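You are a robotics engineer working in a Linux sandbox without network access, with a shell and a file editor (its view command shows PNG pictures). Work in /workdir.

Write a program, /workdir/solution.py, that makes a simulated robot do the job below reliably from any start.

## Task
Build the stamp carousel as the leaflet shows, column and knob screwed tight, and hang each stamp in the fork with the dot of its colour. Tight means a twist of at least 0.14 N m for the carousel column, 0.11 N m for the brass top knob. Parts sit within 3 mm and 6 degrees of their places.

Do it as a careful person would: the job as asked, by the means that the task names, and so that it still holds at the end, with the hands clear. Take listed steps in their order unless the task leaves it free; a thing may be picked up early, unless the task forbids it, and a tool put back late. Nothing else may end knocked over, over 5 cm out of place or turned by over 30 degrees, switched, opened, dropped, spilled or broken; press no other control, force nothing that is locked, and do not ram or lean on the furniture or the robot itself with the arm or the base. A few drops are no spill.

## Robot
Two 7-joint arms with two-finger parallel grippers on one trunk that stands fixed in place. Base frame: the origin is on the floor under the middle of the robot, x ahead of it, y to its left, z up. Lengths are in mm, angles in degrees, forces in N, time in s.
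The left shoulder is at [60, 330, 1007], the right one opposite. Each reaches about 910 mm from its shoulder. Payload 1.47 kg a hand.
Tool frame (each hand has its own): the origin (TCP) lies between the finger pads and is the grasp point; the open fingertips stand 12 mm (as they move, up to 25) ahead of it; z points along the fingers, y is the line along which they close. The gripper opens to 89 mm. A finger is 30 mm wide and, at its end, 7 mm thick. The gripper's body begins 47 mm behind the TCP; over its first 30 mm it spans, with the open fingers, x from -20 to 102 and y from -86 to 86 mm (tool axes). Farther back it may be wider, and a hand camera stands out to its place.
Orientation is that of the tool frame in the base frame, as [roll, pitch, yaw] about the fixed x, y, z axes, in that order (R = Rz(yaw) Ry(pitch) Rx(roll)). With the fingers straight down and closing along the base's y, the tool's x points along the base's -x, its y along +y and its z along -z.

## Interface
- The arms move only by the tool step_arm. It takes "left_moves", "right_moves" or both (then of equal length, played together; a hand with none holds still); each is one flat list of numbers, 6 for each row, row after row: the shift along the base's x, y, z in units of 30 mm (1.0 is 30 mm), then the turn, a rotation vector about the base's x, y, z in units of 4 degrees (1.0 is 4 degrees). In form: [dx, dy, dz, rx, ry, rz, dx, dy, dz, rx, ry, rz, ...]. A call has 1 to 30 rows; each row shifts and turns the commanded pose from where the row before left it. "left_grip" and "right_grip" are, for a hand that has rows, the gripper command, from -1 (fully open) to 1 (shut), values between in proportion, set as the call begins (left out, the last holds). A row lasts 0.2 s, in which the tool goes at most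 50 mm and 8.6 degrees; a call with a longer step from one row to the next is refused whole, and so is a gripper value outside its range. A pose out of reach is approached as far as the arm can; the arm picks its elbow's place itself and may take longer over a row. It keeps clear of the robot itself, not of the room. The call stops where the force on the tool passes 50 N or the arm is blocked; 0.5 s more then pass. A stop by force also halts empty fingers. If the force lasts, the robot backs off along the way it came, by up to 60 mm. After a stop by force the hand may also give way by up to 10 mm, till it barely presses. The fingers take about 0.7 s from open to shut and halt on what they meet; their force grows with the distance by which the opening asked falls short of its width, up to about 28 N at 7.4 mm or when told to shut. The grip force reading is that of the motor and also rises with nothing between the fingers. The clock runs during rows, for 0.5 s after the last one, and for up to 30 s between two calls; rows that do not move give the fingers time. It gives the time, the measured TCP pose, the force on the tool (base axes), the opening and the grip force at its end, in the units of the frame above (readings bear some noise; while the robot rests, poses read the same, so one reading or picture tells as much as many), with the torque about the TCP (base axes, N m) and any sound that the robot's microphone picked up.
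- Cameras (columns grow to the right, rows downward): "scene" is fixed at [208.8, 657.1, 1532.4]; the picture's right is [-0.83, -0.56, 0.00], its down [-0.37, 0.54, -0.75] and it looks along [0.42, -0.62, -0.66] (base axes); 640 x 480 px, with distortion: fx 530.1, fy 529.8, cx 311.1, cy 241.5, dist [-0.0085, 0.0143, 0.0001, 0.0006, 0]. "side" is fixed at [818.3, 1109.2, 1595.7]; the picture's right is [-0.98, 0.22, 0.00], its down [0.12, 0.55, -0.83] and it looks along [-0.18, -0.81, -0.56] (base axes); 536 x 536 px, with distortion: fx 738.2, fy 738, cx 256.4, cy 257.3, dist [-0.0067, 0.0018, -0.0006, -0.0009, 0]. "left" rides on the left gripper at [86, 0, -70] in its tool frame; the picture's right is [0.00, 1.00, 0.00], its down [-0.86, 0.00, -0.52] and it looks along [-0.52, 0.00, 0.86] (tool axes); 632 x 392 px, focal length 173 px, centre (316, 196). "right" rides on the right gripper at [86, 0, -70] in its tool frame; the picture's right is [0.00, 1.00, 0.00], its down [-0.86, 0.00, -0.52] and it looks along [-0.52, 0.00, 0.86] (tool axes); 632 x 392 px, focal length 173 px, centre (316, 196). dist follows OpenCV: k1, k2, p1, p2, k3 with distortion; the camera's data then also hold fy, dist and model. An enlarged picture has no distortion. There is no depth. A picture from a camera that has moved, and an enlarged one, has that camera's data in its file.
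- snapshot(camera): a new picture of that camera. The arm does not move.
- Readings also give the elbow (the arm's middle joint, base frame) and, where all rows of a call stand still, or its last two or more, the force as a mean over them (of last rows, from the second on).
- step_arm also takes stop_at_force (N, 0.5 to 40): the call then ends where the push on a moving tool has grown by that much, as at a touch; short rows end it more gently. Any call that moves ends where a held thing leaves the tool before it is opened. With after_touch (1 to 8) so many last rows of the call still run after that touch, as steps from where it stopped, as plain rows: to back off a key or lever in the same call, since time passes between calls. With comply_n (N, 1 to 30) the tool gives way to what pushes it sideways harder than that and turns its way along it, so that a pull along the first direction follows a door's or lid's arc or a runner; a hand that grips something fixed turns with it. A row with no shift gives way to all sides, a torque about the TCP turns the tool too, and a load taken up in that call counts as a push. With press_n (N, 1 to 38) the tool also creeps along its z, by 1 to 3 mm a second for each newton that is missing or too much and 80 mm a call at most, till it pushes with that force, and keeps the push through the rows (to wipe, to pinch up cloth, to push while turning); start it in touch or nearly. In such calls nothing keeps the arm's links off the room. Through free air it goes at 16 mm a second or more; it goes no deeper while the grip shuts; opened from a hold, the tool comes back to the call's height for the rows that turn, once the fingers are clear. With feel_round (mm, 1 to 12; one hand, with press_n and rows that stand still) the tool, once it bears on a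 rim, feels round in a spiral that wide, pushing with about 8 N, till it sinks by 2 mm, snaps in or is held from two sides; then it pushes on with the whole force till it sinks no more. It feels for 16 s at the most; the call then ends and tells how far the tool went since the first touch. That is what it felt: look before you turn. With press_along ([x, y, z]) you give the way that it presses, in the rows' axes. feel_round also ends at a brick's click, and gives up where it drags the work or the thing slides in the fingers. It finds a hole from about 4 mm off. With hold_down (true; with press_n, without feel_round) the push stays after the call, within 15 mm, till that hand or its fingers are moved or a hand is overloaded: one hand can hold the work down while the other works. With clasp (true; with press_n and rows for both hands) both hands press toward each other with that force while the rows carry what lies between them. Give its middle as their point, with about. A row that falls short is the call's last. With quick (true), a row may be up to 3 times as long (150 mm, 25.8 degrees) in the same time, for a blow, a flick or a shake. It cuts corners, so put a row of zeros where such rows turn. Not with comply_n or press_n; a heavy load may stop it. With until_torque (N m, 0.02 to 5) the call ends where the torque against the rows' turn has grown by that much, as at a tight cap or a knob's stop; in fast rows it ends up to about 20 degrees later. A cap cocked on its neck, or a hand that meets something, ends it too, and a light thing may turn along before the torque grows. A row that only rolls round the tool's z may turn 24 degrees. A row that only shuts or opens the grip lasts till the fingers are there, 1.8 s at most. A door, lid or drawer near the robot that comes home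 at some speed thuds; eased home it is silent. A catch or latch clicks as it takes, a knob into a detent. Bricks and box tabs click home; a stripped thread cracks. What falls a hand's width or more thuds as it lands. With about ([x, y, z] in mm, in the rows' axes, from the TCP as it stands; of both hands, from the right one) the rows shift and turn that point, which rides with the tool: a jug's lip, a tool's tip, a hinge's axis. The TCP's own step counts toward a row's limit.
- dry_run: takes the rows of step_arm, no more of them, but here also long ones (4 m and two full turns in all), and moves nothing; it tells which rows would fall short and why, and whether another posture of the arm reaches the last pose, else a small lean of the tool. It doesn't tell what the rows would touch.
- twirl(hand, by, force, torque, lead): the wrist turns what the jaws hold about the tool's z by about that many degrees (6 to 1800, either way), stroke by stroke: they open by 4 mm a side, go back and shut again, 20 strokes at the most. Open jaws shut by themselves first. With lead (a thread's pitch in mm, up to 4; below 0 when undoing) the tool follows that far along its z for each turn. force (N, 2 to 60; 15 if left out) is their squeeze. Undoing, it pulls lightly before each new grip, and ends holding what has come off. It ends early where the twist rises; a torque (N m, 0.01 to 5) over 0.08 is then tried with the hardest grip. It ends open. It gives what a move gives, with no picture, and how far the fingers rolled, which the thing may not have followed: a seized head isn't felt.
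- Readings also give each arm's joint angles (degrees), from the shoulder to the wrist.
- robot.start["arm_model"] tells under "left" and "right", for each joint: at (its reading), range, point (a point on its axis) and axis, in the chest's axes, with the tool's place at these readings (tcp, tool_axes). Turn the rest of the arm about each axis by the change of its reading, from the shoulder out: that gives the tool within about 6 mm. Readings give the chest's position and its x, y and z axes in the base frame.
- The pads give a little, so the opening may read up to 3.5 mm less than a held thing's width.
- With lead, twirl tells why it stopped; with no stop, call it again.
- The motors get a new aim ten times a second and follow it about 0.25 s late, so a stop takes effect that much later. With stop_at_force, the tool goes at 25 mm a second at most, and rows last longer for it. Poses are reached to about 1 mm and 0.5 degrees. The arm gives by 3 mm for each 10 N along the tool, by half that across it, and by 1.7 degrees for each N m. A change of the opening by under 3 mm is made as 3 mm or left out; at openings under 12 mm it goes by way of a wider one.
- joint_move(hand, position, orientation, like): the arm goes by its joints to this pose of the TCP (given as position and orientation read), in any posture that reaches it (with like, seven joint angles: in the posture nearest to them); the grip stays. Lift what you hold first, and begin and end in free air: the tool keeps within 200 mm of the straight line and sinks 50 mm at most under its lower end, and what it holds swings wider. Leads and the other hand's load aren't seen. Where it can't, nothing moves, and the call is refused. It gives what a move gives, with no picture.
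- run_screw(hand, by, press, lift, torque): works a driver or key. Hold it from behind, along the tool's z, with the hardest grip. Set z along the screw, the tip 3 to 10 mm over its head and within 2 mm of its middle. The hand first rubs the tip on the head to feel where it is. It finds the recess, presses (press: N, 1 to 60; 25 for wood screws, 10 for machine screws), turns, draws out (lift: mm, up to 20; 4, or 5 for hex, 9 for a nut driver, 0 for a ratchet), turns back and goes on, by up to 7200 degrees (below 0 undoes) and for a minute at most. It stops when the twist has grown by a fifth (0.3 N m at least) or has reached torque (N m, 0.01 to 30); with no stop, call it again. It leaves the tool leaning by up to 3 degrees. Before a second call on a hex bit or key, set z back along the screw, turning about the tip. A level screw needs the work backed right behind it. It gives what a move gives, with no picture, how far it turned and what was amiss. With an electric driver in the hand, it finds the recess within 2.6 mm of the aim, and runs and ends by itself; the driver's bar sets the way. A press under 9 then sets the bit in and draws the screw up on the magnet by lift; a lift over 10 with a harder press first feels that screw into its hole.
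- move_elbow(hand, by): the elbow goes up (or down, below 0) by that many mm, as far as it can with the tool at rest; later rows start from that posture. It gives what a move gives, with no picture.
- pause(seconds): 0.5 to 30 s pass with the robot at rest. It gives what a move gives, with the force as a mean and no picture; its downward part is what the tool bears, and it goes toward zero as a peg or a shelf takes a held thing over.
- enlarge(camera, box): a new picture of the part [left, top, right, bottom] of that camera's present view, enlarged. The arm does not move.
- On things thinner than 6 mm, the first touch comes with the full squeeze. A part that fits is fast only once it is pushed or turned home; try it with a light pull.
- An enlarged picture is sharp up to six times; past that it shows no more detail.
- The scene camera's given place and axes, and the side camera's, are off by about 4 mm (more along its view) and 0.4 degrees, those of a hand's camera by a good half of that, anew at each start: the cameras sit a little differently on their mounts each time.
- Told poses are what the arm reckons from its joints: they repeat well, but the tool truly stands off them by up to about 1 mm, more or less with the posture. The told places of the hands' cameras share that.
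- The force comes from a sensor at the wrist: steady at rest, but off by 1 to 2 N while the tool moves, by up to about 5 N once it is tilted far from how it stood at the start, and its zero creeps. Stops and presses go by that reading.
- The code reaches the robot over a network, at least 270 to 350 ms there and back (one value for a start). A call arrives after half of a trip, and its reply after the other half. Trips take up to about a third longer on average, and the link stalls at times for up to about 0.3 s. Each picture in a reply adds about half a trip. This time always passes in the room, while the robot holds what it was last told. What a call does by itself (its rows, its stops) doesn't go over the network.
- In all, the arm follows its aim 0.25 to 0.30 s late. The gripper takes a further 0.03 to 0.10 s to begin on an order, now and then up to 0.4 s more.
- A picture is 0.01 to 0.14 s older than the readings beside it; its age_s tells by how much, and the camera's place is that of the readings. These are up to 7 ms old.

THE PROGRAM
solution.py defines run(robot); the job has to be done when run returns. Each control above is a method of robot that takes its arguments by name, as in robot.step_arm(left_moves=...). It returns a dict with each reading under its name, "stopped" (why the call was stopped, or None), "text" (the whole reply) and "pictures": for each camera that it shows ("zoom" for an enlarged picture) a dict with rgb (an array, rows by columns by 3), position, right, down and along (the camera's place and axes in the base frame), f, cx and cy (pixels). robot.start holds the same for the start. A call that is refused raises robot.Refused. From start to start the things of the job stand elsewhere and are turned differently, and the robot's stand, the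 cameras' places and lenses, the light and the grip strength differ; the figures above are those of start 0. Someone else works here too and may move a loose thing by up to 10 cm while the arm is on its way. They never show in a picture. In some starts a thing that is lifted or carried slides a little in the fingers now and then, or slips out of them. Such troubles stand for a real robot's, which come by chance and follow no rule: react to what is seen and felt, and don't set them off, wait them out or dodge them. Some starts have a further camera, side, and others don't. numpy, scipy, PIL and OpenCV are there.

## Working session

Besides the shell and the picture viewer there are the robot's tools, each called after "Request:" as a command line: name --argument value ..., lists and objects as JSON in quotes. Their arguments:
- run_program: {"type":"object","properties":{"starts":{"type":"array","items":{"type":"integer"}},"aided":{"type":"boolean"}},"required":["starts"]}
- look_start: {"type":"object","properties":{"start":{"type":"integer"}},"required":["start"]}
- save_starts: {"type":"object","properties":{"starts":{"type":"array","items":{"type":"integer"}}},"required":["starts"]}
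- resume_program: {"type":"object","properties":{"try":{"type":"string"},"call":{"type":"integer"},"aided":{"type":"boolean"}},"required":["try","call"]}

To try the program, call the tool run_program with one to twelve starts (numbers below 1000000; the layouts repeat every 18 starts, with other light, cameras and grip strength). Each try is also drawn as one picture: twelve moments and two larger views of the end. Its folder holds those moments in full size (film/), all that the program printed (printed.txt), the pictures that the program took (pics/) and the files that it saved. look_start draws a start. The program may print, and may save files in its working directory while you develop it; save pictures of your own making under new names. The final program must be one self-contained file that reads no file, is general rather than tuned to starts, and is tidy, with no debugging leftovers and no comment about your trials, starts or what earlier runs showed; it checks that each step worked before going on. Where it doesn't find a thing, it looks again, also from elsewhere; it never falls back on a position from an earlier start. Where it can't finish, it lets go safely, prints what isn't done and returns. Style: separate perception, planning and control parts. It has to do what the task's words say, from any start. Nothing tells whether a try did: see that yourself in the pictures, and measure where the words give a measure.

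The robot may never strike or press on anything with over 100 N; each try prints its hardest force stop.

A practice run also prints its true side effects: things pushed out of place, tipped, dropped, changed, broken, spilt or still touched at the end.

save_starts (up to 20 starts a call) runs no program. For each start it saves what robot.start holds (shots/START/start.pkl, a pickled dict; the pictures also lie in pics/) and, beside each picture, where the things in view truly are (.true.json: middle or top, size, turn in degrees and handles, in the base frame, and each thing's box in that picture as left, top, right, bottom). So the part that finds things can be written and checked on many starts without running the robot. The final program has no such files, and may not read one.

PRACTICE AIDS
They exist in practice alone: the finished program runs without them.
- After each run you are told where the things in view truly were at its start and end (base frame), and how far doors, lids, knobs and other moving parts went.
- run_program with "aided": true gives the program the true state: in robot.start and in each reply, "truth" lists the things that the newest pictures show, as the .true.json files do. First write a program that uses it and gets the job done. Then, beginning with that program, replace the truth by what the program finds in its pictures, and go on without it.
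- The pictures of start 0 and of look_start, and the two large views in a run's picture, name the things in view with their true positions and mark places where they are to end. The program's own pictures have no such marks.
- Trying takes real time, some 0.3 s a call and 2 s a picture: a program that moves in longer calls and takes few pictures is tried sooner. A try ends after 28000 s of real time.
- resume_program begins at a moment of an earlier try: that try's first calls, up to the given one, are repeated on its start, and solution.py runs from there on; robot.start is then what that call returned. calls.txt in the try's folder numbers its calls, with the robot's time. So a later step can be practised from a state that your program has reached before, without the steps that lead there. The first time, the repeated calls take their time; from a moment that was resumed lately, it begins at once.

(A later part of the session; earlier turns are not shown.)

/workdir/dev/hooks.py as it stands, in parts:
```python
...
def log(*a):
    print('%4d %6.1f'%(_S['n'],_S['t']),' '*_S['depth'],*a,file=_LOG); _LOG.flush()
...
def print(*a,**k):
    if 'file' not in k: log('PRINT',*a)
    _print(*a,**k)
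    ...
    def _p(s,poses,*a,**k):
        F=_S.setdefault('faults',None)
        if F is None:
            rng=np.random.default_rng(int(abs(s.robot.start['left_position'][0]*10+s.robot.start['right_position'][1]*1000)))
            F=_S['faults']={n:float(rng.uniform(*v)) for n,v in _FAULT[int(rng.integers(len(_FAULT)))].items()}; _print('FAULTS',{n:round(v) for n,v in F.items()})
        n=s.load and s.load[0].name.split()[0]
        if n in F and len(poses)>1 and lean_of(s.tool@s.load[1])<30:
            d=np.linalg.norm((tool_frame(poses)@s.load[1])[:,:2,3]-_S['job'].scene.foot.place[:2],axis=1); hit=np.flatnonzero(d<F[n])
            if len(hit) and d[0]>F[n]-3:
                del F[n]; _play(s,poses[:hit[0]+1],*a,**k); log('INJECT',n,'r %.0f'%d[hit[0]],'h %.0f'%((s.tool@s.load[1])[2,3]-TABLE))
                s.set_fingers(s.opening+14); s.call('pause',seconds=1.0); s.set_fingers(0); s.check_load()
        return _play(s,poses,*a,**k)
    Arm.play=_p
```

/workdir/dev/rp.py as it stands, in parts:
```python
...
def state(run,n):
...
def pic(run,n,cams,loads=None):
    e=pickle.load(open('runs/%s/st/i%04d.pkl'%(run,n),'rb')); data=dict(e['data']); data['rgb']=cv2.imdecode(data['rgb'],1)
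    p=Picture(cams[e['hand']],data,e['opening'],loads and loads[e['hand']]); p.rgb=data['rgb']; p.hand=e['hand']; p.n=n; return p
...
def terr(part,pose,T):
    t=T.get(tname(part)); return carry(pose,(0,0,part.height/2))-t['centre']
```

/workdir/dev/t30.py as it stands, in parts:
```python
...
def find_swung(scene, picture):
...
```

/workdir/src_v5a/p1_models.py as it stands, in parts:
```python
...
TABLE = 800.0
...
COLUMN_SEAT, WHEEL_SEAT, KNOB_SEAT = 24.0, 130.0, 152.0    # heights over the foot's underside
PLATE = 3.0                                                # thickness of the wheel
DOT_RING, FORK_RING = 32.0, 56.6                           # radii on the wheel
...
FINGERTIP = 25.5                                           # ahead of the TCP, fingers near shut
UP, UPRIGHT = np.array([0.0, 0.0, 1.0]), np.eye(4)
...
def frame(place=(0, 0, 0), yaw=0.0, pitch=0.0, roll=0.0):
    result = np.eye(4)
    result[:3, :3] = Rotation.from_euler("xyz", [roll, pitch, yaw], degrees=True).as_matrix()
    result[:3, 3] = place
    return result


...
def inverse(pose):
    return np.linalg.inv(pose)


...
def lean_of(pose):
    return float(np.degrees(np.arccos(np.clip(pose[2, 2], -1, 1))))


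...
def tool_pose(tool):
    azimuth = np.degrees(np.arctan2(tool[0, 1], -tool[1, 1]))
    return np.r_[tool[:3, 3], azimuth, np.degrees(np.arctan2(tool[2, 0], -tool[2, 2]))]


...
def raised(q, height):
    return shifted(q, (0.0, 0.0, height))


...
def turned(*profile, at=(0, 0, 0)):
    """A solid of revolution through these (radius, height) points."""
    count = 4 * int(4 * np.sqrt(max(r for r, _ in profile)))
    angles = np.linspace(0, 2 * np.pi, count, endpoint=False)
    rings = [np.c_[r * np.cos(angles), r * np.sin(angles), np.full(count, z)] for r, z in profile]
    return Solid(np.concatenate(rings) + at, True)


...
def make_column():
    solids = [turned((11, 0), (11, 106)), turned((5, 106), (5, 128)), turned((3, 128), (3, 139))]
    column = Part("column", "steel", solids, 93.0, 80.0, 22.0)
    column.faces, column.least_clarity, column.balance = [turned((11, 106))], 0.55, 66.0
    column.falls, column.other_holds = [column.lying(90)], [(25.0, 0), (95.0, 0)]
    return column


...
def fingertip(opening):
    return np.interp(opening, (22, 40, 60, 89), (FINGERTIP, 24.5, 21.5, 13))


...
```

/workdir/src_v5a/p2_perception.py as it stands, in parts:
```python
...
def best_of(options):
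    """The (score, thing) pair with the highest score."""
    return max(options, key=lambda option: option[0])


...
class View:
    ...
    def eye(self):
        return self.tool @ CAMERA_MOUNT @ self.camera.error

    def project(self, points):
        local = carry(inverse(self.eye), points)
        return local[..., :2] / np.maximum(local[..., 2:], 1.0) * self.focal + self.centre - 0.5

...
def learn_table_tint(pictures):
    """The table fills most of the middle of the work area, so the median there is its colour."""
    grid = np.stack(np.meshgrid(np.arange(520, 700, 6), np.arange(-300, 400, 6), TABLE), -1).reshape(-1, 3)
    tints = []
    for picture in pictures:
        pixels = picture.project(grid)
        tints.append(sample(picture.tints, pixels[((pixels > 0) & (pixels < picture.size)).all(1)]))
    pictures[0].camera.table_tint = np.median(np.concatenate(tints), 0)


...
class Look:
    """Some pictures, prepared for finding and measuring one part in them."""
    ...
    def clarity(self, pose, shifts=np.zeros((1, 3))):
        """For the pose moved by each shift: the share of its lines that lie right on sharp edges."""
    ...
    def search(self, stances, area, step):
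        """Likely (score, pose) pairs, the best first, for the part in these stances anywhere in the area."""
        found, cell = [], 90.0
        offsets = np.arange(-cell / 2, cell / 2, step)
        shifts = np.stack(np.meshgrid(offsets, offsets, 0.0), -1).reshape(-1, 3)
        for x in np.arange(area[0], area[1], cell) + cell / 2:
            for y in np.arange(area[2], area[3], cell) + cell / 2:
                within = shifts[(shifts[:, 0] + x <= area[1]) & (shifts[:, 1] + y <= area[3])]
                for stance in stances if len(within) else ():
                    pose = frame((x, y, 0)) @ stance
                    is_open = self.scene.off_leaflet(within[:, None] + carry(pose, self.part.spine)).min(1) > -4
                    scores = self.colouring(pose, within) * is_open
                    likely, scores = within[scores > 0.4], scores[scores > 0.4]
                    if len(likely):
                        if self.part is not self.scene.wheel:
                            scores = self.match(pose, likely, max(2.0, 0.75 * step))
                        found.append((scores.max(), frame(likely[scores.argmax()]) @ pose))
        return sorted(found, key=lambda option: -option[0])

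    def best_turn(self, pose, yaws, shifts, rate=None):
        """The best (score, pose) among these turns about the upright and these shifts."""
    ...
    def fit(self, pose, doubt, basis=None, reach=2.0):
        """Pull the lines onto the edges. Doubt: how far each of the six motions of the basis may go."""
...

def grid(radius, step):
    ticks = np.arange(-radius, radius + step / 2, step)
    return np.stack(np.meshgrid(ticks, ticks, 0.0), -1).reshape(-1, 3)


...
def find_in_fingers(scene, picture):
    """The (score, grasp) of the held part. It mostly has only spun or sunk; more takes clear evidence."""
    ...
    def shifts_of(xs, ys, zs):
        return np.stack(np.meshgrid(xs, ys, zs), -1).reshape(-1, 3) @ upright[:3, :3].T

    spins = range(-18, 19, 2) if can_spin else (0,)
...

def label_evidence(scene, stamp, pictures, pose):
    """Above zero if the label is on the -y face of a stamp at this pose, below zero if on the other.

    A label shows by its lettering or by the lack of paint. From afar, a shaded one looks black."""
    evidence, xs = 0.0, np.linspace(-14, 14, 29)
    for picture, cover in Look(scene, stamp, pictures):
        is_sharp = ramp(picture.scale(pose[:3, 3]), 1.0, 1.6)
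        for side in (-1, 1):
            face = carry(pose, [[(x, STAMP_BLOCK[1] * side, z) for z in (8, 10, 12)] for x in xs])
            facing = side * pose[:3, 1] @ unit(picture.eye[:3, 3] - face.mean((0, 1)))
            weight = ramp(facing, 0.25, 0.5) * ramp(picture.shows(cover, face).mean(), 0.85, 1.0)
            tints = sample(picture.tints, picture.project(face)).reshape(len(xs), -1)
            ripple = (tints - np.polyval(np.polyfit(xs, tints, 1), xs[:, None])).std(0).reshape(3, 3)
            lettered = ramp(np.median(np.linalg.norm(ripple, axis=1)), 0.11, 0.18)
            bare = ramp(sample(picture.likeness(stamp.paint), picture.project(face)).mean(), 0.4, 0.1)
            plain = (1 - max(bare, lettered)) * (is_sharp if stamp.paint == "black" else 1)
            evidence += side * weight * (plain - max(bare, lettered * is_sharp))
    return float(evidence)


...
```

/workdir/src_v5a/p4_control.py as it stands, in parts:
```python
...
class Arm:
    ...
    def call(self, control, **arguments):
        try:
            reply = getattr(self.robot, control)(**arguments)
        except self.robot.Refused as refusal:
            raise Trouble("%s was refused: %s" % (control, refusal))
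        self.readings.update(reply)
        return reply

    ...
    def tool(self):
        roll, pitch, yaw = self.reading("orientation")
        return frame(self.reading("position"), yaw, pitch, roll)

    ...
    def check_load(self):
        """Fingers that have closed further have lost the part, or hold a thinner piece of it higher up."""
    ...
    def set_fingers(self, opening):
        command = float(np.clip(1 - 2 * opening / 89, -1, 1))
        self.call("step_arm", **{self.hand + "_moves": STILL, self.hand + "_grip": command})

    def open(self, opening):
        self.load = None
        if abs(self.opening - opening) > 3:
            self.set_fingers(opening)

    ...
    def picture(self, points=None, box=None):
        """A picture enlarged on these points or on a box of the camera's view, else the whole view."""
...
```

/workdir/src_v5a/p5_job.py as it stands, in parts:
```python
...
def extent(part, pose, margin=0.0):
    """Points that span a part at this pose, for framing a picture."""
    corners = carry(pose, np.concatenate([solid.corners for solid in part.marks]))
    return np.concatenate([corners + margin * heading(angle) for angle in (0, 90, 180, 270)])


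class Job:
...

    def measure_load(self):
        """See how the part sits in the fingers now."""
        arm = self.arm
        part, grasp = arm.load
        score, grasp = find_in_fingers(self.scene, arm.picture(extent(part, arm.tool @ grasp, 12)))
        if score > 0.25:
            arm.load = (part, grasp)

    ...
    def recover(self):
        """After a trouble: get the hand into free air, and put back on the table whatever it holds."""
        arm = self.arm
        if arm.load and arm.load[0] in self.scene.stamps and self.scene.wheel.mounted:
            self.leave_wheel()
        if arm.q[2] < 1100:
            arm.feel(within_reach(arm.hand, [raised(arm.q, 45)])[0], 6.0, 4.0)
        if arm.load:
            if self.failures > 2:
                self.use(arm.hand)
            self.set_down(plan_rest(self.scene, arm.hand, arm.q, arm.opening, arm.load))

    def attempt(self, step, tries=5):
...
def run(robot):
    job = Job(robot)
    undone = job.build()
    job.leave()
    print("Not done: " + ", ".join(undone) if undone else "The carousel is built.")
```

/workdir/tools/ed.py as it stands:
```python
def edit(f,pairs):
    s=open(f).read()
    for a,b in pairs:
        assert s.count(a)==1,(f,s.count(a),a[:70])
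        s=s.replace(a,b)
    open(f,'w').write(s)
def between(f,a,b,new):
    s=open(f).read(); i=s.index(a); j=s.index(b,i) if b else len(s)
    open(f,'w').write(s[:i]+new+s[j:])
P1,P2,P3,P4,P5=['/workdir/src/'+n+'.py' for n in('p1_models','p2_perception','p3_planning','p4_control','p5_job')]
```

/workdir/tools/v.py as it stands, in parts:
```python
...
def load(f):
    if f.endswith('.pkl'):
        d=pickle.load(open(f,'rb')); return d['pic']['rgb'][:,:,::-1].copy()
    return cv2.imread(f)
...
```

View /workdir/view/k.png

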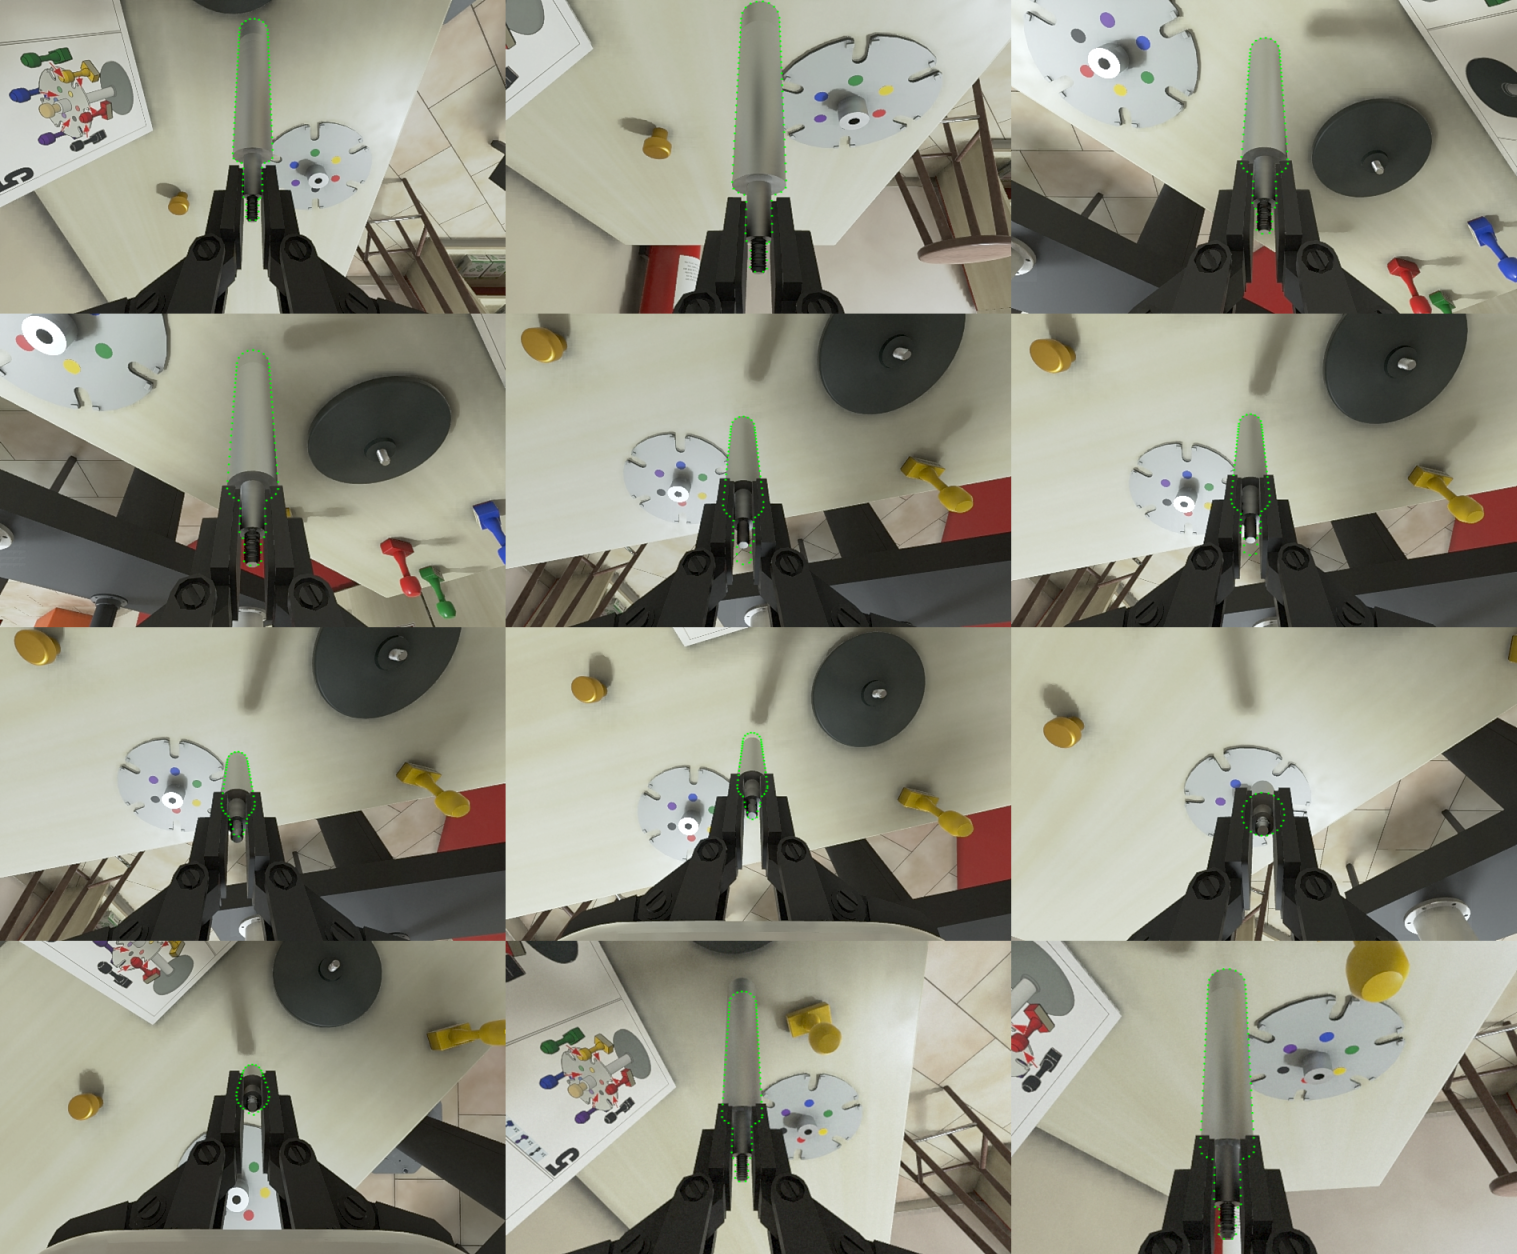

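```bash
cd /workdir && python3 - <<'E'
exec(open('tools/ed.py').read())
between('dev/t30.py','def find_swung','ims=[]','''def find_swung(scene, picture):
    part, grasp = picture.load
    if FACES: part.faces=[turned((11,106)),turned((3,139))]+([turned((5,128))] if FACES>1 else [])
    grasp=frame((0,0,-6.5))@grasp
    look, pivot = Look(scene, part, [picture]), picture.tool @ frame(fingertip(picture.opening) * UP)
    R=[]
    for swing in range(-50, 51, 2):
        turn=pivot @ frame(pitch=swing)
        shifts = np.stack(np.meshgrid(np.arange(-13, 14, 1.0), 0, np.arange(0, 16, 1.0)+10*abs(np.sin(np.radians(swing)))), -1).reshape(-1, 3) @ turn[:3, :3].T
        R.append(look.best_turn(turn @ inverse(pivot) @ picture.tool @ grasp, (0,), shifts))
    _, pose = best_of(R)
    if FIT: pose = look.fit(pose, (0.7, 0.5, 0.7, 0.5, 1, 0), pivot, 1.2)
    return look.clarity(pose)[0], inverse(picture.tool) @ pose, R
FACES,FIT=int(sys.argv[1]),int(sys.argv[2]); E=[]
''')
between('dev/t30.py',"            print(run[-2:]","            if run[-2:] in","""            E.append((lean,tool_pose(inverse(g))[4]-lean,s,np.linalg.norm(terr(part,pose,T)))); k+=1
""")
open('dev/t30.py','a').write("""E=np.array(E)
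for l in np.unique(E[:,0]): print(l,E[E[:,0]==l,1].round(),E[E[:,0]==l,3].round(),E[E[:,0]==l,2].min().round(2))
""")
E
for a in "0 0" "0 1" "1 0" "2 0"; do echo $a; python3 dev/t30.py $a; done
```

```text
0 0
-30.0 [-4.  2. -8. -6. -8. -6. 10.  4. -8. -6.] [ 5.  3. 10.  6.  8.  7.  3.  2. 10.  8.] 0.71
-14.0 [ 2.  2. -0.  0.  6.  0.  0. 52.  2. -4.] [ 3.  4.  1.  1.  2.  1.  1. 36.  3. 11.] 0.51
3.0 [-3.  1.  1.  3.  1.  3. -3. -3. -1. -1.] [5. 3. 6. 8. 2. 2. 8. 5. 3. 4.] 0.64
16.0 [-0. -0. -2. -2. -0. -0. -2. -2. -0. -0.] [ 2.  3.  9.  9.  9.  8. 10.  7. 12. 12.] 0.65
33.0 [ -1.  -1.  17.   1.  -1. -65.   1.  -1.  -3.  -3.] [ 6.  0. 21.  4.  3. 64.  4. 11.  9.  7.] 0.33
0 1
-30.0 [-4.  2. -8. -6. -8. -6. 10.  4. -8. -5.] [ 5.  2.  9.  7.  8.  7.  3.  1. 10.  8.] 0.7
-14.0 [ 1.  1.  1.  1.  6.  0.  0. 52.  2. -4.] [ 3.  4.  1.  1.  2.  1.  2. 37.  2. 11.] 0.46
3.0 [-3.  1.  0.  2.  1.  1. -4. -3. -0. -0.] [5. 3. 6. 8. 2. 1. 7. 5. 4. 4.] 0.6
16.0 [ 0.  1. -1. -1.  0.  1. -1. -1.  0.  0.] [ 1.  2.  9.  9.  9.  8. 10.  7. 12. 12.] 0.59
33.0 [ -1.  -0.  17.   2.  -0. -65.   0.  -1.  -2.  -3.] [ 6.  1. 21.  4.  3. 65.  4. 11.  8.  6.] 0.29
1 0
-30.0 [-4.  2. -8. -6. -8. -6. 10. -4. -8. -6.] [ 5.  3. 10.  6.  8.  7.  3.  7. 10.  8.] 0.71
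-14.0 [ 2.  0. -0.  0.  0.  0.  0. 52.  2. -4.] [ 3.  1.  1.  1.  1.  1.  1. 36.  3. 10.] 0.47
3.0 [-1. -1.  1.  3.  1.  1. -1. -3. -1. -1.] [7. 3. 6. 8. 2. 5. 6. 9. 3. 3.] 0.65
16.0 [-0. -0. -0. -2. -0. -2. -2. -2. -2. -0.] [ 3.  5.  3.  9.  1.  9. 10.  7.  8.  2.] 0.65
33.0 [ 1. -1.  1.  1. -1.  5.  3.  3. 13. 13.] [ 4.  8.  5.  4.  3.  5. 12. 12. 11. 11.] 0.33
2 0
-30.0 [-4. -4. -8. -6. -8. -6. 10. -4. -8. -6.] [ 5.  9. 10.  6.  8.  7.  3.  7. 10.  8.] 0.68
-14.0 [ 2.  2. -0.  2.  4.  0.  0. 52.  2. -4.] [ 3.  4.  1.  3.  2.  1.  1. 36.  3. 10.] 0.45
3.0 [-1.  1.  1.  3.  1.  3. -1.  1. -1. -1.] [2. 3. 4. 8. 2. 4. 3. 1. 3. 4.] 0.6
16.0 [-0. -0. -2. -2. -0. -2. -2. -2. -0. -0.] [ 3.  2.  9.  9.  1.  9. 10.  7.  1.  2.] 0.64
33.0 [-1. -1.  1.  1. -1.  5. 13. 17. 15. -3.] [11.  7. 16.  4.  4.  5. 14. 16. 11.  3.] 0.36
```

```bash
cd /workdir && python3 - <<'E'
exec(open('tools/ed.py').read())
edit(P1,[("""    column.faces, column.least_clarity, column.balance = [turned((11, 106))], 0.55, 66.0
""","""    column.faces, column.least_clarity, column.balance = [turned((11, 106)), turned((3, 139))], 0.55, 66.0
""")])
edit(P2,[("""def grid(radius, step):
    ticks = np.arange(-radius, radius + step / 2, step)
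    return np.stack(np.meshgrid(ticks, ticks, 0.0), -1).reshape(-1, 3)
""","""def lattice(xs, ys, zs):
    return np.stack(np.meshgrid(xs, ys, zs), -1).reshape(-1, 3)


def grid(radius, step):
    ticks = np.arange(-radius, radius + step / 2, step)
    return lattice(ticks, ticks, 0.0)
"""),
("""    grid = np.stack(np.meshgrid(np.arange(520, 700, 6), np.arange(-300, 400, 6), TABLE), -1).reshape(-1, 3)
    tints = []
    for picture in pictures:
        pixels = picture.project(grid)
""","""    tints = []
    for picture in pictures:
        pixels = picture.project(lattice(np.arange(520, 700, 6), np.arange(-300, 400, 6), TABLE))
"""),
("        shifts = np.stack(np.meshgrid(offsets, offsets, 0.0), -1).reshape(-1, 3)\n","        shifts = lattice(offsets, offsets, 0.0)\n"),
("        return np.stack(np.meshgrid(xs, ys, zs), -1).reshape(-1, 3) @ upright[:3, :3].T\n","        return lattice(xs, ys, zs) @ upright[:3, :3].T\n"),
("def label_evidence(",'''def find_dangling(scene, picture):
    """The (score, grasp) of a column that hangs by its pin, swung any way between the fingertips."""
    look, options = Look(scene, scene.column, [picture]), []
    for swing in range(-50, 51, 2):
        pivot = picture.tool @ frame(FINGERTIP * UP, pitch=swing)
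        shifts = lattice(np.arange(-13, 14), 0, np.arange(16) + abs(swing) / 6) @ pivot[:3, :3].T
        score, pose = look.best_turn(pivot @ frame(COLUMN_SHOULDER * UP, roll=180), (0,), shifts)
        options.append((score - 0.0015 * abs(swing), inverse(picture.tool) @ pose))
    return best_of(options)


def label_evidence(''')])
edit(P1,[("PLATE = 3.0  ","COLUMN_SHOULDER = WHEEL_SEAT - COLUMN_SEAT\nPLATE = 3.0  ")])
edit(P5,[('''    def measure_load(self):
        """See how the part sits in the fingers now."""
        arm = self.arm
        part, grasp = arm.load
        score, grasp = find_in_fingers(self.scene, arm.picture(extent(part, arm.tool @ grasp, 12)))
''','''    def measure_load(self, finder=find_in_fingers, margin=12):
        """See how the part sits in the fingers now."""
        arm = self.arm
        part, grasp = arm.load
        score, grasp = finder(self.scene, arm.picture(extent(part, arm.tool @ grasp, margin)))
'''),
("""        if arm.load:
            if self.failures > 2:
""","""        if arm.load:
            if arm.load[0] is self.scene.column and arm.opening < 15:
                self.measure_load(find_dangling, 70)
            if self.failures > 2:
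""")])
between('dev/t30.py','def find_swung','ims=[]','''def find_swung(S,p): return (*find_dangling(S,p),[(0,np.eye(4)),(0,frame(pitch=20))])
E=[]
''')
s=open('dev/t30.py').read(); s=s.replace("            second=","            #second="); open('dev/t30.py','w').write(s)
E
python3 dev/t30.py; python3 - <<'E'
exec(open('/workdir/dev/rp.py').read())
S,cams,loads,T,by=state('017_start56',65); p=pic('017_start56',65,cams,loads); s,g=find_dangling(S,p); print(s,lean_of(p.tool@g),terr(S.column,p.tool@g,T))
E
```

```text
-30.0 [ -4.   2.  -8.  -6. -10.  -4.  10.  -4.  -4.  -6.] [ 5.  3. 10.  6.  9.  3.  3.  7. 14.  8.] 0.71
-14.0 [ 2.  2.  0.  2. 14.  0.  0. 52.  2. -4.] [ 3.  4.  1.  6.  8.  1.  1. 36.  3. 11.] 0.4
3.0 [-1. -1. -1. -1. -1.  1. -1. -3. -1. -1.] [7. 3. 2. 5. 6. 5. 6. 9. 3. 3.] 0.63
16.0 [-0. -0. -0. -2. -0. -2. -2. -2. -2. -0.] [ 3.  5.  3.  9.  1.  9. 10.  9.  8.  2.] 0.66
33.0 [-1. -1.  1.  1. -1. -1.  3.  3. -3. -3.] [ 7.  8.  5.  4.  3.  8. 12. 13.  5.  7.] 0.29
0.5249628869284284 13.88692377533648 [  2.79  -3.39 -16.28]
```

```bash
cd /workdir && sed -i 's/score - 0.0015 \* abs(swing)/score - 0.0005 * abs(swing)/' src/p2_perception.py && python3 dev/t30.py && python3 - <<'E'
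s=open('/workdir/dev/hooks.py').read()
s=s.replace("""                s.set_fingers(s.opening+14); s.call('pause',seconds=1.0); s.set_fingers(0); s.check_load()
""","""                if n=='column' and (s.tool@s.load[1])[2,3]<TABLE+30:
                    q=s.q; ld=s.load; s.load=None; s.set_fingers(s.opening+8); _play(s,[raised(q,8)]); s.set_fingers(0)
                    if s.opening<15: _play(s,[np.r_[q[:2],q[2]+40,q[3:]]]); log('by pin')
                    s.load=ld; s.check_load()
                s.set_fingers(s.opening+14); s.call('pause',seconds=1.0); s.set_fingers(0); s.check_load()
""")
open('/workdir/dev/hooks.py','w').write(s)
E
tools/build.sh dev None None '[{"red":(90,130),"knob":(20,60),"blue":(140,220)},{"wheel":(90,135),"green":(100,125),"column":(150,200)},{"knob":(100,160),"yellow":(95,115),"black":(62,90)},{"wheel":(20,60),"purple":(95,120),"knob":(70,100)}]'
```

```text
-30.0 [ -4.   2.  -8.  -6. -10.  -6.  10.  -4.  -8.  -6.] [ 5.  3. 10.  6.  9.  7.  3.  7. 10.  8.] 0.73
-14.0 [ 2.  2.  0.  2.  0.  0.  0. 52.  2. -4.] [ 3.  4.  1.  6.  1.  1.  1. 36.  3. 11.] 0.44
3.0 [-1. -1.  1. -1. -1.  1. -1. -3. -1. -1.] [7. 3. 6. 5. 6. 5. 6. 9. 3. 3.] 0.63
16.0 [-0. -0. -0. -0. -0. -2. -2. -2. -2. -0.] [ 3.  5.  3.  6.  1.  9. 10.  9.  8.  2.] 0.67
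33.0 [ 9. -1.  1.  1. -1.  5.  3.  3. -3. 13.] [ 8.  8.  5.  4.  3.  5. 12. 13.  5. 11.] 0.33
built
```

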